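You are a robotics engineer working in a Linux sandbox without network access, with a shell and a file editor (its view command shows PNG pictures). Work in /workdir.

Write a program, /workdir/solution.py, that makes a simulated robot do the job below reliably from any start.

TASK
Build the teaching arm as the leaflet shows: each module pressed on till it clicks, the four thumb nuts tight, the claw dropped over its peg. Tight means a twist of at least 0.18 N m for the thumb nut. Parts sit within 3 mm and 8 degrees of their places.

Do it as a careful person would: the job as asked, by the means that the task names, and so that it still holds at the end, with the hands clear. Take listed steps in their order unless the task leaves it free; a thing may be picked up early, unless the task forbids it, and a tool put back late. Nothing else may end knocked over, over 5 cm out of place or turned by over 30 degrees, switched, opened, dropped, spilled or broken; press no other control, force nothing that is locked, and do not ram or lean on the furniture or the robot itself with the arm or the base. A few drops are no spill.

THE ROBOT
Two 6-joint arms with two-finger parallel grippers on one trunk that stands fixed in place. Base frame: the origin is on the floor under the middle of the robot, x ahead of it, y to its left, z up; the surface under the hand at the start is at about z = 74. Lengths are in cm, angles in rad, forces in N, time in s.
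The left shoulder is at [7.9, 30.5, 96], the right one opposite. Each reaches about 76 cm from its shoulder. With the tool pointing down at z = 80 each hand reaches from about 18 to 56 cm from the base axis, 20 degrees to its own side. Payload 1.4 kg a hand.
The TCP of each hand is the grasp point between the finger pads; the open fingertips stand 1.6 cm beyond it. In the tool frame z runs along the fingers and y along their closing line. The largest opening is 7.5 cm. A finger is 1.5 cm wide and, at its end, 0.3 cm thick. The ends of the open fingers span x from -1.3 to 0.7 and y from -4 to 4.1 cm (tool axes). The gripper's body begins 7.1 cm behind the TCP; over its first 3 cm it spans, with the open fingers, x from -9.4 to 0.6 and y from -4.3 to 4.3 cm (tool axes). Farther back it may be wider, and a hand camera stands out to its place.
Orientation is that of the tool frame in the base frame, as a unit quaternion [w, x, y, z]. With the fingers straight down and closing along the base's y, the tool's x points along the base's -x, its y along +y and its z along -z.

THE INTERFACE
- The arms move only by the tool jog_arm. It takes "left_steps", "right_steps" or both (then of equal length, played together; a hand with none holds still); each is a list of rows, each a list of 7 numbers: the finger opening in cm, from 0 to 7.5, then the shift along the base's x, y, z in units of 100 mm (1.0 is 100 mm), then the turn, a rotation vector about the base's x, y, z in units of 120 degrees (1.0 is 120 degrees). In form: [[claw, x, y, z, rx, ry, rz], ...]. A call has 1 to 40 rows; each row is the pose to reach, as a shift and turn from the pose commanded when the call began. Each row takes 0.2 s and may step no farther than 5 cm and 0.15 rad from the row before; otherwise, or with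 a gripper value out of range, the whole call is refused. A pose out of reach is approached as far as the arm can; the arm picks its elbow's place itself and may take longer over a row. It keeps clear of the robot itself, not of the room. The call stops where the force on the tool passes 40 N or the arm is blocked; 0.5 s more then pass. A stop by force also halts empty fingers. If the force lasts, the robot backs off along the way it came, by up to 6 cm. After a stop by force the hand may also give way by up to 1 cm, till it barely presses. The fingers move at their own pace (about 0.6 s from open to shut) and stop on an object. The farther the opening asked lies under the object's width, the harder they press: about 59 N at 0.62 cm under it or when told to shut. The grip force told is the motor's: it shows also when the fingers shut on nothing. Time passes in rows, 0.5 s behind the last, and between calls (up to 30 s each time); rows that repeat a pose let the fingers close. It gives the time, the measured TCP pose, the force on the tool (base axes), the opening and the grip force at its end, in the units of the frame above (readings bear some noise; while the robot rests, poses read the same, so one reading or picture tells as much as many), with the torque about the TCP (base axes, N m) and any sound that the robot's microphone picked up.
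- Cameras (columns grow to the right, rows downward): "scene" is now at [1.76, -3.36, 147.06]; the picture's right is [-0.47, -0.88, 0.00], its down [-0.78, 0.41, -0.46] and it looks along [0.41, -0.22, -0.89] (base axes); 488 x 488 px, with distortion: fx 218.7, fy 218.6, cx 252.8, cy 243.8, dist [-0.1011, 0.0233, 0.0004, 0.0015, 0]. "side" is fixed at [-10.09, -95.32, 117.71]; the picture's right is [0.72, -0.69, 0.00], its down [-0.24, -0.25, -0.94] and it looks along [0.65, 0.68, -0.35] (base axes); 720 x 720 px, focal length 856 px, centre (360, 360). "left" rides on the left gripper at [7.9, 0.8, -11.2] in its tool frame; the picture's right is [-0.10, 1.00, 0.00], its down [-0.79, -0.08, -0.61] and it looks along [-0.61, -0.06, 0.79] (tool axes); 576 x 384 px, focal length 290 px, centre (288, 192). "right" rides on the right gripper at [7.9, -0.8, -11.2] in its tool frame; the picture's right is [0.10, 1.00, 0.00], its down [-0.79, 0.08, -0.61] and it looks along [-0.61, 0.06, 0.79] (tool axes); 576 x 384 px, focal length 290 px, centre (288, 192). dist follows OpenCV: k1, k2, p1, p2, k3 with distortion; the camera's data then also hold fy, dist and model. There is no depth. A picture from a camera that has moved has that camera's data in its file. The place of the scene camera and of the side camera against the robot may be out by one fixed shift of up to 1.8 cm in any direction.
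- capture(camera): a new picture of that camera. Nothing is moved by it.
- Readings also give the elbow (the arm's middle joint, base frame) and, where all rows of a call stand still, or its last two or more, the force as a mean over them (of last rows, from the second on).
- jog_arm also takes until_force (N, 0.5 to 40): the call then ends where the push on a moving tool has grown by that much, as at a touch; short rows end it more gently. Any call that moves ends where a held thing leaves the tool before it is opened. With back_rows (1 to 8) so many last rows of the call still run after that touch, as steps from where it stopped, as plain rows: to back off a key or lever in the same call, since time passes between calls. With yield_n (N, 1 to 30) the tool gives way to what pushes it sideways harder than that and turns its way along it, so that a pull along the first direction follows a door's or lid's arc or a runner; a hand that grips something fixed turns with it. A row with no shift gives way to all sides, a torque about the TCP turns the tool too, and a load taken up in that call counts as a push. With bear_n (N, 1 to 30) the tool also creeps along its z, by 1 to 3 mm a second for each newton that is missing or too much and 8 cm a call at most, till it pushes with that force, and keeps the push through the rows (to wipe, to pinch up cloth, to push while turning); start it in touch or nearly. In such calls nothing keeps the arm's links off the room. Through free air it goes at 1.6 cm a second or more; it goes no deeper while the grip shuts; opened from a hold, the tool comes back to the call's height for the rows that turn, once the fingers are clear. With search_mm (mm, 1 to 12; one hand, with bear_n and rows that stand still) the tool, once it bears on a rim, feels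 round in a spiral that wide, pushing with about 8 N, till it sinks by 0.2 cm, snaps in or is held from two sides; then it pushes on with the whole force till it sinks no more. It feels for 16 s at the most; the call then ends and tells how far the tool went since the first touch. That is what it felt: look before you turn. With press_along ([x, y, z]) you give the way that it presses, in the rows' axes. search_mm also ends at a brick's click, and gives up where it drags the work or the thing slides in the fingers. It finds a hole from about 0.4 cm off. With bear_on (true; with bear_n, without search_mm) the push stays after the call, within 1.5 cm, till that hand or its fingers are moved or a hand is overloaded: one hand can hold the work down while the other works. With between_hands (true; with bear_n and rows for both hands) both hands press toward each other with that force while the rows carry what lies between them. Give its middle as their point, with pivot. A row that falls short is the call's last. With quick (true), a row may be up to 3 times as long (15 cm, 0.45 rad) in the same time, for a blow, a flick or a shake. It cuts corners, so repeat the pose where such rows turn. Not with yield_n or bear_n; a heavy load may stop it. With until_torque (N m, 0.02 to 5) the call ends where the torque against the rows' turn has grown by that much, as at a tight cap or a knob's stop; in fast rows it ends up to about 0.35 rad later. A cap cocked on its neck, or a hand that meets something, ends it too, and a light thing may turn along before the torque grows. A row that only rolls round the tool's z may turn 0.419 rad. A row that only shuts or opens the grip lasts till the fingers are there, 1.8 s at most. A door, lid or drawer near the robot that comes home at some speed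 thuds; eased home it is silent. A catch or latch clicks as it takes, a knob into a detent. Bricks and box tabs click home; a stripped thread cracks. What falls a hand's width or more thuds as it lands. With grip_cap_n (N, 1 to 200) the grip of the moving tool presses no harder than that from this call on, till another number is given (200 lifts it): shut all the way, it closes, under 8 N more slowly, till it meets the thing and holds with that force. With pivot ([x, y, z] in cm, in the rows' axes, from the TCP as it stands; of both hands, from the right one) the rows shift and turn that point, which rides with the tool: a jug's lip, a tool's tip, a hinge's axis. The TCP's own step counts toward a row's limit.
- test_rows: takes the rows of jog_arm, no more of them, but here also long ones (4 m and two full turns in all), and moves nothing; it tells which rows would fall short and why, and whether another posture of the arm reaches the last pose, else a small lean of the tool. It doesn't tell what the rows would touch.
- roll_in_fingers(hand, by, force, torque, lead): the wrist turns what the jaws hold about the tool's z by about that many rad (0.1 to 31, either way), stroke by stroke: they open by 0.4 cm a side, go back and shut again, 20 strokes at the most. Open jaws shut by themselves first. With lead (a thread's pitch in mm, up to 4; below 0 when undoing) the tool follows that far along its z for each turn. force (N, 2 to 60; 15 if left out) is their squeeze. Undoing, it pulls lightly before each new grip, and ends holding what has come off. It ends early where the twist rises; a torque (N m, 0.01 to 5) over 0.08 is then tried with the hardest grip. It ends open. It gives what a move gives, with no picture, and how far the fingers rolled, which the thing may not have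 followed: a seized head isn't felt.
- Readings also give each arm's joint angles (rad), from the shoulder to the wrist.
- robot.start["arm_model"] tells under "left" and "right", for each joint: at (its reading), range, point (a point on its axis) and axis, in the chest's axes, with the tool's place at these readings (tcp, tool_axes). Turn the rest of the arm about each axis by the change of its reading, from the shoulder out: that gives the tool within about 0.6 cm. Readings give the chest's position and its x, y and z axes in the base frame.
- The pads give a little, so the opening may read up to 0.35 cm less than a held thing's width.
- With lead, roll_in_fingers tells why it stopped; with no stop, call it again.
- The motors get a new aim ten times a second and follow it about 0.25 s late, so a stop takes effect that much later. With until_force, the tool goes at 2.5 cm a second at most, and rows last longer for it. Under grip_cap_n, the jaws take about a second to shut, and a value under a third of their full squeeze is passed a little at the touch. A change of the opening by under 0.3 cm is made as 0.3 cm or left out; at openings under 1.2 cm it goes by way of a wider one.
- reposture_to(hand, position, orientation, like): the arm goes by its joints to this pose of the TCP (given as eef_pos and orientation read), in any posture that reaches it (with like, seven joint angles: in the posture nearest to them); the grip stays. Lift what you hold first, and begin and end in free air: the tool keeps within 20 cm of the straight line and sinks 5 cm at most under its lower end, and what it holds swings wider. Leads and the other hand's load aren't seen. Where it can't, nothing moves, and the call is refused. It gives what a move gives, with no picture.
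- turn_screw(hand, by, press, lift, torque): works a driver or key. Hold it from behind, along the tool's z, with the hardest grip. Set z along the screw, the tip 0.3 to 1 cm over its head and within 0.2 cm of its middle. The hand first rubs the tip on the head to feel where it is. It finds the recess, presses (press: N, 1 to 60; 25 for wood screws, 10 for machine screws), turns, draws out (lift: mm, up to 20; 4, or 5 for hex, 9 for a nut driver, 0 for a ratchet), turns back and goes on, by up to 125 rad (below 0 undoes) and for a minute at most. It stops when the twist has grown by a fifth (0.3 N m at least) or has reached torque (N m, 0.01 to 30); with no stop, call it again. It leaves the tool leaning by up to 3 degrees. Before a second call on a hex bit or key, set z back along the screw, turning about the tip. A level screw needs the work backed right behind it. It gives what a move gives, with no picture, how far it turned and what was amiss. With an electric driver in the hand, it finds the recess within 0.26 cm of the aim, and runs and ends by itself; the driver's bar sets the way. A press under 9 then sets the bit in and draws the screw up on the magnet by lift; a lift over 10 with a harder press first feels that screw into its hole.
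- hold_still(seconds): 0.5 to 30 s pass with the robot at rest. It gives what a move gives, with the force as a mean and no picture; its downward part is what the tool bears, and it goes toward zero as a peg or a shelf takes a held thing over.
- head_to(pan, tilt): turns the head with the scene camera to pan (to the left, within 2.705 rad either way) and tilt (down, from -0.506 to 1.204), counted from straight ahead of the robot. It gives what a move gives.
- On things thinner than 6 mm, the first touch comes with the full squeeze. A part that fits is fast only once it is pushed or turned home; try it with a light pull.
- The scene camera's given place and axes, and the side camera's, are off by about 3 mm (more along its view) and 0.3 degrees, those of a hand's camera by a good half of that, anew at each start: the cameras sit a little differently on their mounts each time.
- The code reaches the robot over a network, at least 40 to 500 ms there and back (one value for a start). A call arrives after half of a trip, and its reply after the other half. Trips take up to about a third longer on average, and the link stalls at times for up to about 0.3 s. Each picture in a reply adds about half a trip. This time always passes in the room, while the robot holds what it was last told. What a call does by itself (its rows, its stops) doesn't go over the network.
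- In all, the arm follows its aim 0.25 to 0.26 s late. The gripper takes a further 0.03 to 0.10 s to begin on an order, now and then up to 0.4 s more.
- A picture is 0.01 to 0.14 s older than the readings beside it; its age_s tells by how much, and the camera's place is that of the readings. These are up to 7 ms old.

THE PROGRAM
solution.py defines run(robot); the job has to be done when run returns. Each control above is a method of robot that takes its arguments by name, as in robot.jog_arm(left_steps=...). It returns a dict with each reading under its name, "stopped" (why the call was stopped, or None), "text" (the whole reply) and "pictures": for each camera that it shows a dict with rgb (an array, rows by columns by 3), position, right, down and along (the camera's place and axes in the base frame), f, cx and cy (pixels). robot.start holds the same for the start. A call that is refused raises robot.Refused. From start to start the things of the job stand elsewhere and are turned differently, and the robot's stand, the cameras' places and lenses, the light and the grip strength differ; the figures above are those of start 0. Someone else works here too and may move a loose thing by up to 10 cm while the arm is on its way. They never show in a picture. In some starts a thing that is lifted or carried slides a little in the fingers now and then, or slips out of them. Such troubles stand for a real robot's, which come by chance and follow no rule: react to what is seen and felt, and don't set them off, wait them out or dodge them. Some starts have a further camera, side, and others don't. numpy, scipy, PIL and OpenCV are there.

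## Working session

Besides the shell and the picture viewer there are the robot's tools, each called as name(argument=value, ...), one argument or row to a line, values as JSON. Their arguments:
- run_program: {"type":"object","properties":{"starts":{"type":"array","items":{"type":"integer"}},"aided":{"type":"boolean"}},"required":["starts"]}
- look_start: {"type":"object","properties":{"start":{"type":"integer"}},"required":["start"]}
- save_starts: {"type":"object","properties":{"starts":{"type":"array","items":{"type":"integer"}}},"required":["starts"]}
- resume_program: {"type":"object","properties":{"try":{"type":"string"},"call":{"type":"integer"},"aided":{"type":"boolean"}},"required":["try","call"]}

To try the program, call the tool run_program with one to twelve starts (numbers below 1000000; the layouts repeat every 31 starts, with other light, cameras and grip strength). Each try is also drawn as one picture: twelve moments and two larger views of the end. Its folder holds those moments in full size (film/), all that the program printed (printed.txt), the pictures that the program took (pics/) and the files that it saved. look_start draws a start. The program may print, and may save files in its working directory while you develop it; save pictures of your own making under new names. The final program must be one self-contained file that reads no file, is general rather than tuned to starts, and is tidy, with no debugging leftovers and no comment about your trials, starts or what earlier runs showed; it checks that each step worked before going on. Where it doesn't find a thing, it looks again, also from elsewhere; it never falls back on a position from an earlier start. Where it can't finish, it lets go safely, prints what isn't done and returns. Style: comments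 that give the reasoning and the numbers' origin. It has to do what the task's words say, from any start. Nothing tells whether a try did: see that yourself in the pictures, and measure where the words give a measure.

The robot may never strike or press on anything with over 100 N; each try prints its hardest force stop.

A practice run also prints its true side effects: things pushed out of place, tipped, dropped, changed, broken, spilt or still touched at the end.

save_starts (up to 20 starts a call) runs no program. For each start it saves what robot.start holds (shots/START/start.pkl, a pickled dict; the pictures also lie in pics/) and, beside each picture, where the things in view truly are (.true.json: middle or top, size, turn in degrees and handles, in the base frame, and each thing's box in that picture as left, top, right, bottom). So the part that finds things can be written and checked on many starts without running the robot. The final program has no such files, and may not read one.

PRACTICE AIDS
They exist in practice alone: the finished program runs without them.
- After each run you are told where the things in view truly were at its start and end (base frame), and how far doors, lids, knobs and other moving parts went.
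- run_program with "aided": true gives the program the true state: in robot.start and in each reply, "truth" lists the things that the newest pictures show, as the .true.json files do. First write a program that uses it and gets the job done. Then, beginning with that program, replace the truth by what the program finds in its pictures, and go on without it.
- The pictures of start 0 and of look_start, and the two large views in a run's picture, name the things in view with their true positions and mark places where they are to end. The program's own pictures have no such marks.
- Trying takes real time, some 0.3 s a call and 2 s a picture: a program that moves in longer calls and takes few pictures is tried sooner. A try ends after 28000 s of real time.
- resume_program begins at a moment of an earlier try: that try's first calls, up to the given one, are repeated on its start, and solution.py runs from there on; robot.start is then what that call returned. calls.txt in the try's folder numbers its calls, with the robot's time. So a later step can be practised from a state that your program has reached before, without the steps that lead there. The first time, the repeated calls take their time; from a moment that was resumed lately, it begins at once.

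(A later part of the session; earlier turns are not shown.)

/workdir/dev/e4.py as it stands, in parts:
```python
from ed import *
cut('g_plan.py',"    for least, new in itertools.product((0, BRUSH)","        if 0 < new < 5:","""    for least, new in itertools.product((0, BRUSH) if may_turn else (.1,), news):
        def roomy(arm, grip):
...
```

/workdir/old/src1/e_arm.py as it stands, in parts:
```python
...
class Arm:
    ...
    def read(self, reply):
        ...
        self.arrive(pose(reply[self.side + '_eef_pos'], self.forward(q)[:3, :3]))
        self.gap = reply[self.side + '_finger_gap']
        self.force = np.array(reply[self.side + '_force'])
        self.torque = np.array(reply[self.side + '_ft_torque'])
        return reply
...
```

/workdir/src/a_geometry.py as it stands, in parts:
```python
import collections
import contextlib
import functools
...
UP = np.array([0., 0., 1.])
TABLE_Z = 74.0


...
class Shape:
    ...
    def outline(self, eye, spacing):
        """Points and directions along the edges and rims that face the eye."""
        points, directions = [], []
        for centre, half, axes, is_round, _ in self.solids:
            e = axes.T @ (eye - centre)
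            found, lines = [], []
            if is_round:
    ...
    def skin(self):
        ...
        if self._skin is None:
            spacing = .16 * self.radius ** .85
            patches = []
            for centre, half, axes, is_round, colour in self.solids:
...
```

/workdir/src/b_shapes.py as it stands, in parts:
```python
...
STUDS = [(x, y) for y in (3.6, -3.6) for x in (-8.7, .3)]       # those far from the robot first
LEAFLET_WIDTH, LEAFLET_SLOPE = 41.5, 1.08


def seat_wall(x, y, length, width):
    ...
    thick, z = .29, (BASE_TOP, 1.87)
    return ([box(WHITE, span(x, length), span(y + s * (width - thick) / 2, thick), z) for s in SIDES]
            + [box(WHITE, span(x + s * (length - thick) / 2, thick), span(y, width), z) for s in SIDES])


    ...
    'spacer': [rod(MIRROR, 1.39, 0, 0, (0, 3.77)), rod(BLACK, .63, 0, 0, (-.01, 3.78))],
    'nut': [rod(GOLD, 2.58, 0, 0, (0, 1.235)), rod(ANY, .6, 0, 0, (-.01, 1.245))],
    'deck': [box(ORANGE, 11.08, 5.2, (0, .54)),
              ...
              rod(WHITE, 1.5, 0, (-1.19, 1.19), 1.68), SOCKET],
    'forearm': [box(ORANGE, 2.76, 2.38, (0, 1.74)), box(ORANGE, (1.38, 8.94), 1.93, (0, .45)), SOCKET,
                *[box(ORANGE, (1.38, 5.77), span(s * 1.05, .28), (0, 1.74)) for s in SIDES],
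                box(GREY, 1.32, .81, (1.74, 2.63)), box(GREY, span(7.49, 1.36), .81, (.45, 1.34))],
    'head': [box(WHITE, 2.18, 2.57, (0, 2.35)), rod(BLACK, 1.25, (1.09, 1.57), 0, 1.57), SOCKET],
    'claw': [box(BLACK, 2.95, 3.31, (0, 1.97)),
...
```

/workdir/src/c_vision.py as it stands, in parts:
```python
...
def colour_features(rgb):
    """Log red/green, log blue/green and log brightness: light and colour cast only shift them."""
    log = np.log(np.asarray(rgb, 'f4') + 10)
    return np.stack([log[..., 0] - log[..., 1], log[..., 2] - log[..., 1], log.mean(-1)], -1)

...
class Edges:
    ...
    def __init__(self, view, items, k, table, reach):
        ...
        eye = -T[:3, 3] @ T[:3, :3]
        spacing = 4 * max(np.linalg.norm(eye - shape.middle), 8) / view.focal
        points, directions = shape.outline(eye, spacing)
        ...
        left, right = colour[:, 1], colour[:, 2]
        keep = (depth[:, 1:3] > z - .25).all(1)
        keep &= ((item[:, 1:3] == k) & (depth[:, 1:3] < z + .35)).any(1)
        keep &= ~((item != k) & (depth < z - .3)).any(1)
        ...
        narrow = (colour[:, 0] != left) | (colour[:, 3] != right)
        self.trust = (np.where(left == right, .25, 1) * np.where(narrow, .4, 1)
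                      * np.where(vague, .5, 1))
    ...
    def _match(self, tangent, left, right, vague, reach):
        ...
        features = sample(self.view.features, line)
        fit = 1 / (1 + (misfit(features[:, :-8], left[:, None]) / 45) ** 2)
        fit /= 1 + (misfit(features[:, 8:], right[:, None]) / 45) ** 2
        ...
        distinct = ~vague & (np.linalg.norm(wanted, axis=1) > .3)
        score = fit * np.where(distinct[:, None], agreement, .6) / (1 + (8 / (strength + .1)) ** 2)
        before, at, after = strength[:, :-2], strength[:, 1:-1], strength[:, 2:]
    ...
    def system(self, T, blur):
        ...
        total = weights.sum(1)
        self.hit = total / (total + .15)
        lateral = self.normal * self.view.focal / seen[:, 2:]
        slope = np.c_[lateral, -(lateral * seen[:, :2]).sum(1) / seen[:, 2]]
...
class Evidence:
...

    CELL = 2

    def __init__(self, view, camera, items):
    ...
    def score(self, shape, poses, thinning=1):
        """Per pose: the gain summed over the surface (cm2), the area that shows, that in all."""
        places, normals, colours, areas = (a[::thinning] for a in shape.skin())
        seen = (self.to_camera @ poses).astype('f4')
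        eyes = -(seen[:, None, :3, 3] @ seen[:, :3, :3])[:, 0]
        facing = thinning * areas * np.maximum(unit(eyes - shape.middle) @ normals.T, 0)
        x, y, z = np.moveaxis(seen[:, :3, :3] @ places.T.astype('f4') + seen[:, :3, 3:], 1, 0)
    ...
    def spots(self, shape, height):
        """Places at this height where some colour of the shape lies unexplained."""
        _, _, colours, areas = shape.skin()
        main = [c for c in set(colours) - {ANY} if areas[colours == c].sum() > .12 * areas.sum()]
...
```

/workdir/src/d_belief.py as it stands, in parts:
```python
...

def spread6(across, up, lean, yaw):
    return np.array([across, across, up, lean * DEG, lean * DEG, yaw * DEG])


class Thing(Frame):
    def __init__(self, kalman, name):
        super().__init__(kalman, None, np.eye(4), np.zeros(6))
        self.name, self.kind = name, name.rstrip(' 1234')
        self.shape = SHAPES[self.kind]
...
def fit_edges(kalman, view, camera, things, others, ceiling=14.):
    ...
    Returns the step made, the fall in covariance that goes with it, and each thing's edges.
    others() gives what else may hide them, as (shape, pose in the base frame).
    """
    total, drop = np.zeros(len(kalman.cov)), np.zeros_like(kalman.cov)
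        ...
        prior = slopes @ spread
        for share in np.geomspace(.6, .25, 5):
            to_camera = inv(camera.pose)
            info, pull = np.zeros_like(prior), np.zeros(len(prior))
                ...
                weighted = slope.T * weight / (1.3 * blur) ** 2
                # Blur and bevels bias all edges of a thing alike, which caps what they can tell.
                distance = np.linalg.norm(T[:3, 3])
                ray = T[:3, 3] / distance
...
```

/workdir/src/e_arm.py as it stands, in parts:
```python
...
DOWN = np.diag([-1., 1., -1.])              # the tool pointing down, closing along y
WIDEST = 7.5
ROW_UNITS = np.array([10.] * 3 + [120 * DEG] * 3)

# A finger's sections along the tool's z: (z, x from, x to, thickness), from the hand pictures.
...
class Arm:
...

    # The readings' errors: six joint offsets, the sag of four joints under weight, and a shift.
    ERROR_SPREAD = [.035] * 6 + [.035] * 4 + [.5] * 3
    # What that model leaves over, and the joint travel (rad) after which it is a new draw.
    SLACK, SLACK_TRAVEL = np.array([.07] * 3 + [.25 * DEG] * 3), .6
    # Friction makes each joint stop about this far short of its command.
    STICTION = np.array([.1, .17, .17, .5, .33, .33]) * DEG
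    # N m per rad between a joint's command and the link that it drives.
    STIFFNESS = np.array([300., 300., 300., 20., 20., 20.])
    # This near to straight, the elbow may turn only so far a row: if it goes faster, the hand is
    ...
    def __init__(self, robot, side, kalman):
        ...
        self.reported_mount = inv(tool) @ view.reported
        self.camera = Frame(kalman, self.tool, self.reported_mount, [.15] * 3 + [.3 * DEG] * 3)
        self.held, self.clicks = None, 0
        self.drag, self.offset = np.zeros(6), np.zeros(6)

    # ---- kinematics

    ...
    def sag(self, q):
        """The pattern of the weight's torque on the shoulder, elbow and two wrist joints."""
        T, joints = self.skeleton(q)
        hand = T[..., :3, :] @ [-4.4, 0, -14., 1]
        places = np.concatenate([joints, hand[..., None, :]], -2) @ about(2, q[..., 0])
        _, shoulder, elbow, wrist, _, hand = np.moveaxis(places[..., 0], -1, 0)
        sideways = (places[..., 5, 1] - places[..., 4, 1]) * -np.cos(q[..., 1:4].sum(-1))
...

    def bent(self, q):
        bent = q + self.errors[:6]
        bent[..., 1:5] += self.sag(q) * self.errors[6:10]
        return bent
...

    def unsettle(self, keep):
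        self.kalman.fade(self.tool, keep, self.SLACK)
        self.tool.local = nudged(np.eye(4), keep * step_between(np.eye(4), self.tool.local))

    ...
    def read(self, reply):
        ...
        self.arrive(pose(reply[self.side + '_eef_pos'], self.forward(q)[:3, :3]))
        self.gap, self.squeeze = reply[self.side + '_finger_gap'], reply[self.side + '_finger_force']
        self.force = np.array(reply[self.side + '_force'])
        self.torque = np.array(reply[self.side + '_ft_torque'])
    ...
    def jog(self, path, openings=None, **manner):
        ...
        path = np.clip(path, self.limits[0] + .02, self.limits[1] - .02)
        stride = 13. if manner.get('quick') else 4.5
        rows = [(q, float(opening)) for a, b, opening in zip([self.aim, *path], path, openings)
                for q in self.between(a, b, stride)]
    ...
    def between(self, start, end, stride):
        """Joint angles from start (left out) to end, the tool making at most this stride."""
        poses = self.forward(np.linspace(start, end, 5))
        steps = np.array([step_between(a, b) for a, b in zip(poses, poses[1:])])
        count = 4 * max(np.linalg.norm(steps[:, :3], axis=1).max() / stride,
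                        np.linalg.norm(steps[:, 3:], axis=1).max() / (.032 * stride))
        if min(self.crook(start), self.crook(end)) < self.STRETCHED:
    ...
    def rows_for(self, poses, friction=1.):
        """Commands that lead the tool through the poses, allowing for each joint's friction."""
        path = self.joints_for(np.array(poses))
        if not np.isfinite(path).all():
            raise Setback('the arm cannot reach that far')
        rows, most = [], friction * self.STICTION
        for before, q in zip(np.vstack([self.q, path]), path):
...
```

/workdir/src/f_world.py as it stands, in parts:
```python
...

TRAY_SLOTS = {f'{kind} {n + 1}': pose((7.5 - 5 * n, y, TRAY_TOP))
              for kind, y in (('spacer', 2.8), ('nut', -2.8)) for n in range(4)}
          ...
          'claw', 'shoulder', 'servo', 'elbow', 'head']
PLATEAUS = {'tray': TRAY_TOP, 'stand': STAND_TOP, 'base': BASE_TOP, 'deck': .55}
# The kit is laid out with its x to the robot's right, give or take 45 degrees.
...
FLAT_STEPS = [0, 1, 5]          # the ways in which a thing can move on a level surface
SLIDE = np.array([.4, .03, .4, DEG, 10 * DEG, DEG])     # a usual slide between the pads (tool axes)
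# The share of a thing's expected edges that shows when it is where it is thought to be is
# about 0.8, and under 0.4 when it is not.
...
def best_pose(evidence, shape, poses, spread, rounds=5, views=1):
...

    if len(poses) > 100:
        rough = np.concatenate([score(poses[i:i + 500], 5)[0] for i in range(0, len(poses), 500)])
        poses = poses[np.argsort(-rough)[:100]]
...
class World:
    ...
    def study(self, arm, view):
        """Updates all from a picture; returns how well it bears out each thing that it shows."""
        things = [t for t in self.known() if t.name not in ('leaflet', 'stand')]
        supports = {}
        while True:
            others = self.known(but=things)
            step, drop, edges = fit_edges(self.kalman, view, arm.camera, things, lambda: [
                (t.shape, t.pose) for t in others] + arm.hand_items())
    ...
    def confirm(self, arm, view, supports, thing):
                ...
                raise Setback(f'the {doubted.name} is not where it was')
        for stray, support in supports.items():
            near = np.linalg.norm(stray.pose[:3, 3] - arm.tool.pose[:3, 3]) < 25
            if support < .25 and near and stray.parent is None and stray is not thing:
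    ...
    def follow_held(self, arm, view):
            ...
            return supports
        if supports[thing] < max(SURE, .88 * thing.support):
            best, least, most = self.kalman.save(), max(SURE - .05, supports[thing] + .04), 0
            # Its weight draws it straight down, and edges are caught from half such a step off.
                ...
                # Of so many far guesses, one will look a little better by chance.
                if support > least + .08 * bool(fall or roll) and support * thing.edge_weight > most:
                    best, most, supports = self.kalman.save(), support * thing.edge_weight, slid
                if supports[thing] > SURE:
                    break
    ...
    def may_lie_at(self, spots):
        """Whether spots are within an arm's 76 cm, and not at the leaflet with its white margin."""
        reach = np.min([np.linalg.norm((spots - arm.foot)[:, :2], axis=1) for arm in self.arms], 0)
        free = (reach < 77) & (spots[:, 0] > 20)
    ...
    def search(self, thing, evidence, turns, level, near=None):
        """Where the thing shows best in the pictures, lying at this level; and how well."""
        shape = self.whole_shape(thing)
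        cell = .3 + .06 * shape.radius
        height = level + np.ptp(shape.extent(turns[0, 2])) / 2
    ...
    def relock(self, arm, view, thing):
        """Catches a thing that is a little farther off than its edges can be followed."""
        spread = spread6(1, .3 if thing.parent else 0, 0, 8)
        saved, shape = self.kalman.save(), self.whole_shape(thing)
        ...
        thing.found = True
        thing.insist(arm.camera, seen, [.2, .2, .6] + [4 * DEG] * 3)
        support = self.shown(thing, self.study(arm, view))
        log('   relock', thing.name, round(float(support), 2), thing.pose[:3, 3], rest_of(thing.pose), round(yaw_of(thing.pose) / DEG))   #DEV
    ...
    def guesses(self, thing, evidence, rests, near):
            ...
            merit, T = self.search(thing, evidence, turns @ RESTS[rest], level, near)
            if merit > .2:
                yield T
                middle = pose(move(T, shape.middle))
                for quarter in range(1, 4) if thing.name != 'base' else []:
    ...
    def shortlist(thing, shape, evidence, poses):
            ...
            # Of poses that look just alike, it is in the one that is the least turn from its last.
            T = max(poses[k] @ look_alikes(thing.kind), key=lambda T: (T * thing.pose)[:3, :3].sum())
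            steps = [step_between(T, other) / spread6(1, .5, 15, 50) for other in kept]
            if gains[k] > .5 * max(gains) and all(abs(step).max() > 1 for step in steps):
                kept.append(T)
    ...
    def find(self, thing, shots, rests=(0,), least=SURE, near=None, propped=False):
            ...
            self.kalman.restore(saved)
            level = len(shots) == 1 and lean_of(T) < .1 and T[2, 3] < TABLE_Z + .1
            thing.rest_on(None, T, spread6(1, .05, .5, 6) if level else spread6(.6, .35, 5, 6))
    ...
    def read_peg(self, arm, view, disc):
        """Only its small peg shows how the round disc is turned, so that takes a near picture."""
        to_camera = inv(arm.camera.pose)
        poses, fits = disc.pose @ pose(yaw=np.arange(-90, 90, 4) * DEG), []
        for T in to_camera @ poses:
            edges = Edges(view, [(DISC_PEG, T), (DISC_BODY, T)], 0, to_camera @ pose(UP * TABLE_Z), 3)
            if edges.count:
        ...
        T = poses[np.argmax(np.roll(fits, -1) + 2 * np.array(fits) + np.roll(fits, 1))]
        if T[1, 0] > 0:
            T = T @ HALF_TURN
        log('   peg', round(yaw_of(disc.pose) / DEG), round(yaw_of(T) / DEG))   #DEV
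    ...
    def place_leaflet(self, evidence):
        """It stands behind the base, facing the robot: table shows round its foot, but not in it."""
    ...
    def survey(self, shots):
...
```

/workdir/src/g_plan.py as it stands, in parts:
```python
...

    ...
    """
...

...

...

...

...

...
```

```bash
cd /workdir; grep -v " look " runs/040_start333/log.txt | cut -c1-170 | head -40
```

```text
[0 576s] resume /workdir/runs/039_start333/j339_nut2.pkl 575.7 575.7
[0 576s] ===== nut 2 left 90 53 cost 1.5 4.9 3.9
[2 580s]   approach (3.83 -0.37 -2.55|0.5 -0.7 -0.1) moved (-0.00 -0.00 0.00|0.0 -0.0 0.0)
[4 582s]   approach (1.55 -0.16 -1.41|-0.0 0.2 0.1) moved (-0.00 0.00 0.00|0.0 -0.1 0.0)
[5 585s]   gripped 2.42 55.6 [-3.1  0.6  3.6] (-0.08 0.01 -0.05|-0.2 0.4 0.1)
[7 586s]   lifted (-0.03 -0.01 0.00|-0.0 -0.1 -0.0) 0.75 2.42
[8 590s]    HEARD thud stopped in row 12 (left hand): the held thing left the tool; the commanded pose is now the measured one
[8 590s] SETBACK nut 2 stopped in row 12 (left hand): the held thing left the tool; the commanded pose is now the measured one | fit:2663 set_on:2638 bring:2376 travel:15
[9 591s] SEEK nut 2 [60.41 12.18 74.01]
[11 594s]    relock nut 2 0.82 [59.47 17.36 74.01] 0 -81
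[17 604s]    trial nut 2 0 [59.47 17.35 73.98] -56 lean 1 support 0.82 edges 29.8 colours 849
[17 604s]    trial nut 2 1 [60.04 17.57 74.52] -71 lean 2 support 0.59 edges 8.9 colours 741
[17 604s]    trial nut 2 4 [59.39 16.63 74.8 ] -84 lean 7 support 0.55 edges 5.5 colours 708
[17 604s]    examined nut 2 0 [59.47 17.35 73.99] 0.1
[17 604s] ===== nut 2 left 45 53 cost 1.7 4.9 3.9
[19 614s]   approach (3.58 -0.58 -2.76|0.1 -0.4 0.9) moved (-0.01 -0.00 0.01|-0.0 -0.0 0.1)
[21 616s]   approach (1.69 -0.31 -1.34|-0.1 0.4 0.3) moved (-0.01 -0.01 0.01|0.0 -0.0 0.1)
[22 619s]   gripped 2.44 55.8 [-2.  -0.3  1.4] (-0.23 -0.03 -0.19|-0.1 0.3 -0.1)
[24 620s]   lifted (0.03 -0.03 -0.01|-0.0 -0.1 -0.1) 0.77 2.44
[26 627s]    slide 0 0 (0.04 0.00 0.02|0.0 0.7 -0.1) 0.66 19 least 0.70
[26 627s]   see enter F (-0.37 -0.10 2.68|-1.0 0.2 -0.5) F [-1.6  0.6  0.7] aim [0. 0.] ray [ 0.07  0.98 -0.17]
[28 629s]   see enter F (-0.02 -0.07 1.16|0.2 -0.0 0.5) F [-3.7  3.6  1.3] aim [0. 0.] ray [ 0.05  0.99 -0.15]
[30 631s]   see enter T (-0.00 0.05 0.59|0.6 -0.0 0.2) F [-0.8 -2.3  8.5] aim [0. 0.] ray [ 0.06  0.99 -0.14]
[32 634s]   see catch_thread T (0.04 0.01 0.56|-0.2 -0.3 -50.6) F [-8.4  2.6  7.6] aim [0. 0.] ray [ 0.8   0.58 -0.15]
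[34 636s]   see catch_thread T (0.04 0.01 0.57|-0.0 -0.3 -50.6) F [ 3.  -1.6 -1.7] aim [0. 0.] ray [ 0.8   0.58 -0.15]
[36 639s]   released (0.00 -0.01 0.59|0.1 -0.1 -0.0) 0.71 clicks 0
[36 639s] ===== strokes nut 2 right tilt 40 sweep 80 secs 169
[39 649s]   nut 0.60 F [-6.6 -2.8  0.5] off (-2.95 -1.18 3.33|-0.5 0.6 0.7) base [57.93 -5.58] -92.5 offset [ 0.04  0.04 -0.13 -0.22  0.01 -0.04]
[43 654s]   nut 0.61 F [-10.3  -3.5  -0.3] off (0.15 -0.09 -0.04|-0.6 -0.3 -0.2) base [57.92 -5.56] -92.5 offset [ 0.2   0.12  0.01 -0.43  0.18  0.06]
[44 657s]   turned tq [-0.14  0.05  0.1 ] grip 22.5 2.49 F [-7.1 -5.7 -0.5] off (-0.26 0.15 -0.32|-0.4 -0.2 0.7)
[46 660s]   nut 0.61 F [-9.5 -2.4 -0.3] off (-0.00 0.04 0.04|-0.3 -0.5 -0.1) base [57.93 -5.56] -92.4 offset [ 0.22  0.04  0.04 -0.32  0.12  0.07]
[47 663s]   turned tq [-0.14  0.05  0.08] grip 21.3 2.42 F [-6.8 -4.5  0.3] off (-0.00 0.07 0.07|-0.8 -0.6 0.7)
[49 666s]   nut 0.58 F [-9.8 -3.9  0.5] off (0.07 -0.01 -0.00|-0.5 -0.2 0.1) base [57.93 -5.53] -92.4 offset [ 0.22  0.3  -0.56  0.28  0.15 -0.08]
[50 670s]   turned tq [-0.14  0.07  0.1 ] grip 22.0 2.44 F [-7.1 -5.2  0.7] off (-0.10 0.04 -0.02|-0.5 -0.5 0.8)
[52 673s]   nut 0.57 F [-9.5 -2.5 -0.5] off (0.01 -0.06 0.08|-0.6 -0.1 -0.1) base [57.93 -5.53] -92.4 offset [ 0.22  0.09 -0.22  0.11  0.21 -0.06]
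[53 676s]   turned tq [-0.05  0.01  0.07] grip 22.1 2.49 F [-8.  -5.7  0.5] off (-0.27 0.14 -0.14|-0.3 -0.0 0.6)
[55 678s]   nut 0.55 F [-10.4  -3.    0.1] off (-0.02 -0.07 0.04|-0.6 -0.3 0.0) base [57.93 -5.51] -92.4 offset [ 0.23  0.02 -0.03 -0.13  0.12 -0.07]
[56 682s]   turned tq [-0.22  0.04  0.09] grip 21.5 2.42 F [-6.3 -5.5  0.5] off (-0.11 0.06 0.03|-0.8 -0.4 1.0)
[58 685s]   nut 0.52 F [-3.8 -0.9  0.5] off (-0.08 0.03 0.01|-0.5 -0.3 0.0) base [57.94 -5.52] -92.4 offset [ 0.21  0.18 -0.32  0.05  0.05 -0.04]
[59 689s]   turned tq [-0.13  0.03  0.1 ] grip 22.5 2.46 F [-3.3 -2.2  0.5] off (0.03 0.07 0.06|-0.7 -0.4 0.3)
```

```bash
cd /workdir/dev; sed -n 1,40p t_ex.py | head -30; cat > t_sd.py <<'EOF'
from tools import *
src=open('t_ex.py').read().split('import lib')[0]; exec(src)
import lib
from lib import *
run='039_start333'; r=Replay(run,339); job=undump(f'/workdir/runs/{run}/j339_nut2.pkl',r)
old=lib.setting_down
def sd(arm,spot):
    T=old(arm,spot); flat=spot@inv(arm.held.local)
    tilt=lambda T:round(np.degrees(np.arccos(-T[2,2])),1)
    print(r.n,'flat tilt',tilt(flat),'new',tilt(T),'z',flat[2,3].round(2),T[2,3].round(2),'balls',((move(T,HAND_BALLS[:,:3])[:,2]-HAND_BALLS[:,3]).min()-74).round(2),((move(flat,HAND_BALLS[:,:3])[:,2]-HAND_BALLS[:,3]).min()-74).round(2), 'part',np.degrees(step_between(spot,T@arm.held.local)[3:]).round(1))
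    return T
lib.setting_down=sd
def lg(*a):
    if r.n>373: raise SystemExit('done')
    if r.n>=365 and a[0]!='look': print(f'[{r.n}]',*a)
lib.log=lg; lib.snap=lambda *a:None; lib.dump=lambda *a:None; lib.ROBOT=r
try: job.build()
except SystemExit as e: print(e)
EOF
timeout 300 python t_sd.py 2>&1 | cut -c1-200 | tail -20
```

```text
from tools import *
# replays a run offline from a snapshot, as long as the calls agree in kind
class Replay:
    class Refused(Exception): pass
    def __init__(s,run,n): s.start,s.L=calls(run); s.n=n; s.clock=0
    def __getattr__(s,name):
        if name.startswith('__'): raise AttributeError(name)
        def call(**kw):
            c=s.L[s.n]
            if c[1]!=name: raise SystemExit(f'diverged at {s.n+1}: {name} vs {c[1]}')
            s.n+=1; r=dict(c[3]); s.clock=r.get('clock',s.clock)
            if r.get('pictures'): k,p=pic(c); r['pictures']={k:p}
            return r
        return call
import lib
path=glob.glob(f'/workdir/runs/{sys.argv[1]}/j*{sys.argv[2]}.pkl')[0]; n=int(os.path.basename(path)[1:].split('_')[0])
r=Replay(sys.argv[1],n); job=undump(path,r)
for t in job.world.things.values(): t.__dict__.setdefault('fitted',False); t.__dict__.setdefault('edge_weight',0)
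lib.log=lambda *a:(print(f'[{r.n}]',*a) if a[0]!='look' and r.n>=int(sys.argv[3]) else None); lib.snap=lambda *a:None; lib.dump=lambda *a:None; lib.ROBOT=r
job.build()
nut 2: stopped in row 12 (left hand): the held thing left the tool; the commanded pose is now the measured one
nut 2: it lies elsewhere than thought
nut 2: it lies elsewhere than thought
[365]   gripped 2.42 56.0 [ 1.9 -0.4  2.3] (-0.19 -0.09 -0.21|-0.2 0.4 -0.3)
[367]    slide 0 0 (0.21 -0.01 -0.21|-4.5 -18.4 -1.7) 0.66 47 least 0.55
[367]   lifted (0.21 -0.01 -0.21|-4.5 -18.4 -1.7) 0.66 2.42
367 flat tilt 53.1 new 38.1 z 75.51 75.96 balls 0.01 -3.25 part [13.5 -6.5 -0. ]
diverged at 369: capture vs jog_arm
```

```bash
cd /workdir/dev; python - <<'EOF'
from ed import *
sub('g_plan.py', "    for angle in np.arange(0, 90, 5) * DEG:\n        T = nudged(flat", "    for angle in np.arange(0, 90, 3) * DEG:\n        T = nudged(flat")
sub('g_plan.py', "HAND_BALLS[:, 3]).min() > TABLE_Z:", "HAND_BALLS[:, 3]).min() > TABLE_Z + .1:")
EOF
cat > final.py <<'EOF'
# builds the final solution.py: sources without the #DEV lines
import glob,sys,re
text=''.join(open(f).read() for f in sorted(glob.glob('/workdir/src/[a-z]_*.py')))
text=''.join(l for l in text.splitlines(True) if not l.rstrip().endswith('#DEV'))
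text+='\n\ndef run(robot):\n    Job(robot).run()\n'
open(sys.argv[1] if len(sys.argv)>1 else '/workdir/dev/final_out.py','w').write(text)
EOF
python final.py; cp final_out.py final_before.py; grep -n "DEV" ../src/*.py | grep -v "log(" | cut -c1-170; awk 'length>100 {print FILENAME":"FNR": "length}' final_out.py | wc -l; python names.py final_out.py; python -m pyflakes final_out.py 2>&1 | head
```

```text
../src/d_belief.py:47:    def spread(self, slopes):                                                     #DEV
../src/d_belief.py:48:        return np.sqrt(np.maximum(((slopes @ self.cov) * slopes).sum(1), 0))      #DEV
../src/d_belief.py:49:                                                                                  #DEV
../src/e_arm.py:208:        view.n = getattr(self.robot, 'n', 0)   #DEV
../src/f_world.py:94:                self.edges = edges; snap(self, arm, view, supports)     #DEV
../src/f_world.py:372:            thing.merit = round(float(merit), 2)   #DEV
../src/h_job.py:510:        self._ex = thing.name, [(arm.side, view.n) for arm, view in shots], spot; dump(self, f'x{ROBOT.n}_{thing.kind}.pkl')   #DEV
../src/h_job.py:513:        if thing.found:   #DEV
../src/h_job.py:554:        before = thing.local   #DEV
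../src/h_job.py:701:        dump(self, f'j{ROBOT.n}_tig{part.name[-1]}.pkl')   #DEV
../src/h_job.py:744:            dump(self, f'j{ROBOT.n}_{part.name[:3] + part.name[-1]}.pkl')   #DEV
21
unused ['blame']
unknown attrs ['Refused', 'as_matrix', 'boss', 'cache', 'closing', 'equations', 'groupby', 'jog_arm', 'namedtuple', 'product', 'release', 'spare', 'spin', 'start', 'suppress', 'top', 'x', 'y']
python3.13: No module named pyflakes
```

```bash
cd /workdir/dev; cat > /tmp/e2.py <<'EOF'
from ed import *
A,B,C,D,E,F,G,H='a_geometry.py b_shapes.py c_vision.py d_belief.py e_arm.py f_world.py g_plan.py h_job.py'.split()
# ---- geometry
sub(A, "import collections\n", '''"""Builds the teaching arm from its kit, in the leaflet's order.

The joints have about 0.6 mm of play, while the arms read their own pose only to some millimetres
and degrees. So everything is done by the hand cameras, which see the held part and its seat in one
picture: each thing is a model of coloured boxes and cylinders, found by its colours and then
followed by its edges, and one Kalman filter holds the things' poses with the arms' reading errors.

For each part the program plans a grip, takes the part, lowers it onto its peg, pushes it home and
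checks that by ear and by eye. A nut is then run down in strokes until its twist shows it tight.
A step that fails raises Setback; the hands are then freed, the part is sought and tried afresh.

Lengths are in cm, angles in rad, forces in N and torques in N m. Poses are 4 x 4 matrices.
"""

import collections
''')
sub(A, "TABLE_Z = 74.0\n", "TABLE_Z = 74.0          # as the task gives it; the filter learns each arm's height against it\n")
sub(A, '''        """Points and directions along the edges and rims that face the eye."""
''', '''        """Points and directions along the edges and rims that face the eye.

        A solid under 0.6 mm thick is a marking, whose two rims show as one.
        """
''')
sub(A, '''            spacing = .16 * self.radius ** .85
''', '''            # Some hundreds of points whatever the size, 0.8 mm away from the blur of the edges.
            spacing = .16 * self.radius ** .85
''')
# ---- shapes
sub(B, "LEAFLET_WIDTH, LEAFLET_SLOPE = 41.5, 1.08\n", "LEAFLET_WIDTH, LEAFLET_SLOPE = 41.5, 1.08                       # it leans back on a stand\n")
sub(B, '''    return ([box(WHITE, span(x, length), span(y + s * (width - thick) / 2, thick), z) for s in SIDES]
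            + [box(WHITE, span(x + s * (length - thick) / 2, thick), span(y, width), z) for s in SIDES])
''', '''    dx, dy = (length - thick) / 2, (width - thick) / 2
    return ([box(WHITE, span(x, length), span(y + s * dy, thick), z) for s in SIDES]
            + [box(WHITE, span(x + s * dx, thick), span(y, width), z) for s in SIDES])
''')
sub(B, '''    'forearm': [box(ORANGE, 2.76, 2.38, (0, 1.74)), box(ORANGE, (1.38, 8.94), 1.93, (0, .45)), SOCKET,
                *[box(ORANGE, (1.38, 5.77), span(s * 1.05, .28), (0, 1.74)) for s in SIDES],
''', '''    'forearm': [box(ORANGE, 2.76, 2.38, (0, 1.74)), box(ORANGE, (1.38, 8.94), 1.93, (0, .45)),
                SOCKET,
                *[box(ORANGE, (1.38, 5.77), span(s * 1.05, .28), (0, 1.74)) for s in SIDES],
''')
sub(B, '''    'nut': [rod(GOLD''', '''    'nut': [rod(GOLD''')
# ---- vision
sub(C, '''    log = np.log(np.asarray(rgb, 'f4') + 10)
''', '''    log = np.log(np.asarray(rgb, 'f4') + 10)        # 10 grey levels drown the grain of dark pixels
''')
sub(C, '''        spacing = 4 * max(''', '''        # A point every 4 pixels, leaving out edges that are seen within 15 degrees of end-on.
        spacing = 4 * max(''')
sub(C, '''        keep = (depth[:, 1:3] > z - .25).all(1)
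''', '''        # Within 3 mm of its own depth, a surface is taken to belong to the edge and not to hide it.
        keep = (depth[:, 1:3] > z - .25).all(1)
''')
sub(C, '''        self.trust = (np.where(left == right''', '''        # Mere folds, strips thinner than the blur, and metal show less dependably than other edges.
        self.trust = (np.where(left == right''')
sub(C, '''        fit = 1 / (1 + (misfit(features[:, :-8]''', '''        # Blur mixes the colours beside an edge, so they may be some seven deviations off (misfit 45).
        fit = 1 / (1 + (misfit(features[:, :-8]''')
sub(C, '''        score = fit * np.where(distinct''', '''        # A step of 8 grey levels counts half; the grain makes ones of two or three.
        score = fit * np.where(distinct''')
sub(C, '''        self.hit = total / (total + .15)
''', '''        self.hit = total / (total + .15)        # a stray step scores about 0.15, a true one near 1
''')
sub(C, '''    CELL = 2
''', '''    CELL = 2        # every second pixel is enough for a first find
''')
sub(C, '''        """Per pose: the gain summed over the surface (cm2), the area that shows, that in all."""
''', '''        """Per pose: the gain summed over the surface (cm2), the area that shows, that in all.

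        A pixel's gain is held within 3 either way, so that no glint or shadow can decide.
        """
''')
sub(C, '''        """Places at this height where some colour of the shape lies unexplained."""
''', '''        """Places at this height where a colour that covers an eighth of the shape is unexplained."""
''')
# ---- belief
sub(D, '''def spread6(across, up, lean, yaw):
''', '''def spread6(across, up, lean, yaw):
    """Standard deviations of a pose, given in cm and degrees."""
''')
sub(D, '''class Thing(Frame):
''', '''class Thing(Frame):
    """A part or fixture: whether it is found and fitted, and how well its edges last showed."""

''')
sub(D, '''    others() gives what else may hide them, as (shape, pose in the base frame).
''', '''    others() gives what else may hide them, as (shape, pose in the base frame). Edges are sought
    2.5 standard deviations to either side, but at most ceiling pixels, beyond which a neighbouring
    edge is as likely to be caught; each pass halves that, down to 4 pixels.
''')
sub(D, '''                # Blur and bevels bias all edges of a thing alike, which caps what they can tell.
''', '''                # Blur and bevels bias all edges of a thing alike by about a quarter of a pixel,
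                # which caps what they can tell of its place, its turn and its distance.
''')
sub(D, '''        for share in np.geomspace(.6, .25, 5):
''', '''        # Matches count loosely at first and then ever more strictly, so that stray ones drop out.
        for share in np.geomspace(.6, .25, 5):
''')
# ---- arm
sub(E, "WIDEST = 7.5\nROW_UNITS = np.array([10.] * 3 + [120 * DEG] * 3)\n",
       "WIDEST = 7.5                                # the fingers' largest opening\n"
       "ROW_UNITS = np.array([10.] * 3 + [120 * DEG] * 3)       # those of jog_arm\n")
sub(E, '''    # The readings' errors: six joint offsets, the sag of four joints under weight, and a shift.
''', '''    # The readings' errors: six joint offsets, the sag of four joints under weight, and a shift.
    # Two degrees each add up to the task's 2 to 6 degrees at the tool.
''')
sub(E, '''    # Friction makes each joint stop about this far short of its command.
''', '''    # Friction makes each joint stop about this far short of its command (read off in free air).
''')
sub(E, '''    # N m per rad between a joint's command and the link that it drives.
''', '''    # N m per rad between a joint's command and its link (from the force read when pressing).
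''')
sub(E, '''        self.camera = Frame(kalman, self.tool''', '''        # The task gives a hand camera's mount to about 1.5 mm and 0.2 degrees.
        self.camera = Frame(kalman, self.tool''')
sub(E, '''        self.drag, self.offset = np.zeros(6), np.zeros(6)

''', '''        # What a command has to be beyond its reading: for friction, and for all else.
        self.drag, self.offset = np.zeros(6), np.zeros(6)

''')
sub(E, '''        """The pattern of the weight's torque on the shoulder, elbow and two wrist joints."""
''', '''        """The pattern of the weight's torque on the shoulder, elbow and two wrist joints.

        Rough masses at the elbow, wrist and mid-hand do, as the filter scales each joint's share.
        """
''')
sub(E, '''    def bent(self, q):
''', '''    def bent(self, q):
        """The true joint angles at these readings."""
''')
sub(E, '''    def unsettle(self, keep):
''', '''    def unsettle(self, keep):
        """Forgets all but this share of what was learnt about the tool's slack."""
''')
sub(E, '''        self.gap, self.squeeze = reply[self.side + '_finger_gap'], reply[self.side + '_finger_force']
''', '''        self.gap = reply[self.side + '_finger_gap']
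        self.squeeze = reply[self.side + '_finger_force']
''')
sub(E, '''        stride = 13. if manner.get('quick') else 4.5
''', '''        # A little under jog_arm's limits of 5 cm (15 if quick) a row; it takes 40 rows a call.
        stride = 13. if manner.get('quick') else 4.5
''')
sub(E, '''        """Joint angles from start (left out) to end, the tool making at most this stride."""
''', '''        """Joint angles from start (left out) to end, the tool making at most this stride.

        jog_arm allows 0.03 rad of turn for each centimetre that it allows of shift.
        """
''')
sub(E, '''        """Commands that lead the tool through the poses, allowing for each joint's friction."""
''', '''        """Commands that lead the tool through the poses, allowing for each joint's friction.

        The allowance builds up four times as fast as a joint moves, so tiny moves get little of it.
        """
''')
# ---- world
sub(F, "TRAY_SLOTS = {", "# The tray holds a row of spacers and a row of nuts, 5 cm apart.\nTRAY_SLOTS = {")
sub(F, "PLATEAUS = {", "# The heights of the level tops on which a part may come to lie.\nPLATEAUS = {")
sub(F, "SLIDE = np.array([.4, .03, .4, DEG, 10 * DEG, DEG])     # a usual slide between the pads (tool axes)\n",
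       "# How far a part may slide between the pads, in the tool's axes: all but along the closing line.\nSLIDE = np.array([.4, .03, .4, DEG, 10 * DEG, DEG])\n")
sub(F, '''    if len(poses) > 100:
''', '''    # A fifth of the surface points is enough to pick the hundred best of many.
    if len(poses) > 100:
''')
sub(F, '''        """Updates all from a picture; returns how well it bears out each thing that it shows."""
''', '''        """Updates all from a picture; returns how well it bears out each thing that it shows.

        Eight good edge points are the least to judge a thing by. One that is astray would pull the
        others with it, so the fit is made again without it.
        """
''')
sub(F, '''        for stray, support in supports.items():
''', '''        # A neighbour that has been moved has to be found too, or the hand might run into it.
        for stray, support in supports.items():
''')
sub(F, '''        if supports[thing] < max(SURE, .88 * thing.support):
''', '''        # From one picture to the next a held part's support varies by less than an eighth.
        if supports[thing] < max(SURE, .88 * thing.support):
''')
sub(F, '''                if support > least + .08 * bool(fall or roll) and support * thing.edge_weight > most:
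                    best, most, supports = self.kalman.save(), support * thing.edge_weight, slid
''', '''                needed, worth = least + .08 * bool(fall or roll), support * thing.edge_weight
                if support > needed and worth > most:
                    best, most, supports = self.kalman.save(), worth, slid
''')
sub(F, '''        """Whether spots are within an arm's 76 cm, and not at the leaflet with its white margin."""
''', '''        """Whether spots are within an arm's 76 cm, before the robot and not at the white leaflet."""
''')
sub(F, '''        """Where the thing shows best in the pictures, lying at this level; and how well."""
        shape = self.whole_shape(thing)
''', '''        """How well and where the thing shows best in the pictures, lying at this level."""
        shape = self.whole_shape(thing)
        # The grid is so fine that some guess overlaps the true place by nine tenths or so.
''')
sub(F, '''        """Catches a thing that is a little farther off than its edges can be followed."""
''', '''        """Catches a thing that is a centimetre or two off, too far for its edges to be followed."""
''')
sub(F, '''        thing.insist(arm.camera, seen, [.2, .2, .6] + [4 * DEG] * 3)
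''', '''        # Colours place a thing three times better across the picture than in depth.
        thing.insist(arm.camera, seen, [.2, .2, .6] + [4 * DEG] * 3)
''')
sub(F, '''            if merit > .2:
                yield T
''', '''            # A thing in plain sight has a merit of 0.3 to 0.9; a boxy one fits in each quarter turn.
            if merit > .2:
                yield T
''')
sub(F, '''            T = max(poses[k] @ look_alikes(thing.kind), key=lambda T: (T * thing.pose)[:3, :3].sum())
''', '''            T = max(poses[k] @ look_alikes(thing.kind),
                    key=lambda alike: (alike * thing.pose)[:3, :3].sum())
''')
sub(F, '''            level = len(shots) == 1 and''', '''            # One picture can't tell height and lean, so there the table has to give them.
            level = len(shots) == 1 and''')
sub(F, '''        to_camera = inv(arm.camera.pose)
        poses, fits = disc.pose''', '''        to_camera = inv(arm.camera.pose)
        table = to_camera @ pose(UP * TABLE_Z)
        poses, fits = disc.pose''')
sub(F, "(DISC_BODY, T)], 0, to_camera @ pose(UP * TABLE_Z), 3)", "(DISC_BODY, T)], 0, table, 3)")
sub(F, '''        if T[1, 0] > 0:
''', '''        # The peg looks the same half a turn on; the disc lies as the rest of the kit does.
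        if T[1, 0] > 0:
''')
sub(F, '''        """It stands behind the base, facing the robot: table shows round its foot, but not in it."""
''', '''        """It stands behind the base, facing the robot: table shows round its foot, but not in it.

        On a half-centimetre map of the bare table, a band 3 cm to each side of the foot's outline
        is tried 8 to 35 cm behind the base, up to 18 cm aside and turned by up to 14 degrees.
        """
''')
sub(F, '''                base.insist(arm.camera, seen, [.6, .6, 2.] + [6 * DEG] * 3)
''', '''                # The search took the readings at their word, so its find is this rough.
                base.insist(arm.camera, seen, [.6, .6, 2.] + [6 * DEG] * 3)
''')
# ---- plans
sub(G, '''def finger_points():
''', '''def finger_points():
    """Points on a finger's two faces, closest together at its tip."""
''')
sub(G, '''    """The free space around the arm and its load at each set of joint angles, less a margin."""
''', '''    """The free space around the arm and its load at each set of joint angles, less a margin.

    The forearm counts as balls of 6 cm radius, and more than 4 cm of space as 4.
    """
''')
sub(G, '''    # The margin allows for the tool being turned by 2 degrees; its lean is known three times better.
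''', '''    # The margin allows for a turn of the tool by 2 degrees; its lean is known three times better.
''')
sub(G, '''        # Loose parts may have been moved unseen, so the way should also stay above the tallest.
''', '''        # Loose parts may have been moved unseen, so the way should also stay above their 4.5 cm.
''')
sub(G, '''        # The ends may be tight, but the way has to open out from them.
''', '''        # The ends may be tight, but the way has to open out from them to 2.5 cm, over twice what
        # the tool trails by.
''')
sub(G, '''    tilted by about slant degrees.
''', '''    tilted by about slant degrees. The camera looks 38 degrees in from the tool's z, and the spot
    is put at 28.
''')
sub(G, '''BRUSH, BRUSH_COST = -.35, 5.        # as a last resort, a finger may nudge a neighbour this far
''', '''BRUSH, BRUSH_COST = -.35, 5.        # as a last resort, a finger may nudge a neighbour this far

# Costs only rank the choices. An easy move comes to about 0.5 and an awkward one to 2; a cost of 1
# is what a tool tilted by 45 degrees adds, or a joint that is 0.13 rad from its limit.
''')
sub(G, '''# In the leaflet's order. A depth is the height of the wall, peg or stud that the part goes over.
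''', '''# In the leaflet's order. Seats and holds follow from the shapes above; a depth is the height of the
# wall, peg or stud that the part goes over.
''')
sub(G, '''    TIPS = np.array([[-.9, 0, 1.65], [.4, 0, 1.65]])
''', '''    TIPS = np.array([[-.9, 0, 1.65], [.4, 0, 1.65]])        # the corners of a finger's end
''')
sub(G, '''            # Tilted far, the hand has to take hold higher up to keep camera and heel off the table.
''', '''            # Tilted far, the hand has to take hold higher up to keep camera and heel 4.5 mm off the
            # table, as long as that leaves the fingertips 7.5 mm of the part.
''')
sub(G, '''        # The more the tool is tilted, the flatter the camera sees a joint and the more a push slides.
''', '''        # The more the tool tilts, the flatter the camera sees a joint and the more a push slides.
''')
sub(G, '''    """The grips for fitting a part, or those for merely moving it, which may be rougher."""
''', '''    """The grips for fitting a part, or those for merely moving it, which may be rougher.

    At 57 degrees the gripper's heel comes down to the table; each degree up to that adds reach.
    """
''')
sub(G, '''    """The grips that serve both of two ways to lie: closing level, and tilted 55 degrees at most."""
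''', '''    """The grips that serve two ways to lie: in both closing level, tilted 55 degrees at most."""
''')
sub(G, '''def room_to_pick(world, arm, thing, source, grip):
''', '''def room_to_pick(world, arm, thing, source, grip):
    """As hand_room; the least opening leaves each finger 5 mm, twice what it may be off by."""
''')
sub(G, '''    """Poses of a thing that lies in this way on bare table, before and beside the base."""
''', '''    """Poses of a thing that lies in this way on bare table, before and beside the base.

    From x = 33 to 57 the hands reach the table at almost any heading and tilt.
    """
''')
sub(G, '''    found = []
    for k in np.argsort(total)[:60:3]:
''', '''    found = []
    # Neighbours in rank are much alike, so every third one is planned in full.
    for k in np.argsort(total)[:60:3]:
''')
sub(G, '''        return self.first - self.last > 29 * DEG
''', '''        return self.first - self.last > 29 * DEG        # trying a nut takes 15 degrees either way
''')
sub(G, '''        """The time for six turns; each stroke takes 3.5 s more for the fingers and a picture."""
''', '''        """The time for six turns: 0.2 s a row each way, and 3.5 s for the fingers and a picture."""
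''')
sub(G, '''    """The swing that runs a nut down soonest, with a bent elbow and little tilt if it can."""
''', '''    """The swing that runs a nut down soonest, with a bent elbow and little tilt if it can.

    A tilt of 40 degrees, which makes for a poorer grip, counts as a minute; changing arms as 12 s.
    """
''')
EOF
PYTHONPATH=. python /tmp/e2.py; python final.py; awk 'length>100 {print FNR": "length": "$0}' final_out.py | cut -c1-150
```

```text
527: 102:         # Blur mixes the colours beside an edge, so they may be some seven deviations off (misfit 45).
629: 101:         """Places at this height where a colour that covers an eighth of the shape is unexplained."""
1308: 101:         """Whether spots are within an arm's 76 cm, before the robot and not at the white leaflet."""
1366: 101:             # A thing in plain sight has a merit of 0.3 to 0.9; a boxy one fits in each quarter turn.
1815: 102:             for tilt in range(-180, 180, 5) if hold.closing is None or (heading - hold.closing) % 180]
2137: 101:                     # A push fit can hold it up just inside the socket, where it looks as on the rim.
2171: 101:         """A picture tells least about distance, so only the miss across the line of sight counts."""
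2361: 102:             twist = self.turn_to(self.swing.last, 27, **({'until_torque': self.alarm} if low else {}))
2376: 101:         while sorted(twists)[-2] < self.TIGHT and len(twists) < 9 and self.heading > self.swing.last:
2551: 103:                 arm.steer(*(back(thing.pose @ grip.pose, d) for d in (standoff - .8, 2.2)), stride=1.2)
2631: 102:         rooms = [(*hand_room(self.world, arm, thing, [raised(grasps[k], .4)], self.grip, 2.5, (1.4,)),
2667: 102:         return self.world[part.name].fitted and abs(self.shift_of(part)).max() < (1.2 if fast else .3)
2672: 101:             righting = rest_of(thing.pose) and plan_righting(self.world, part, thing.pose, self.whim)
2711: 102:         self.bring(arm, arm.joints_for(back(tightening.at(tightening.heading), 4.5)), Tightening.OPEN)
```

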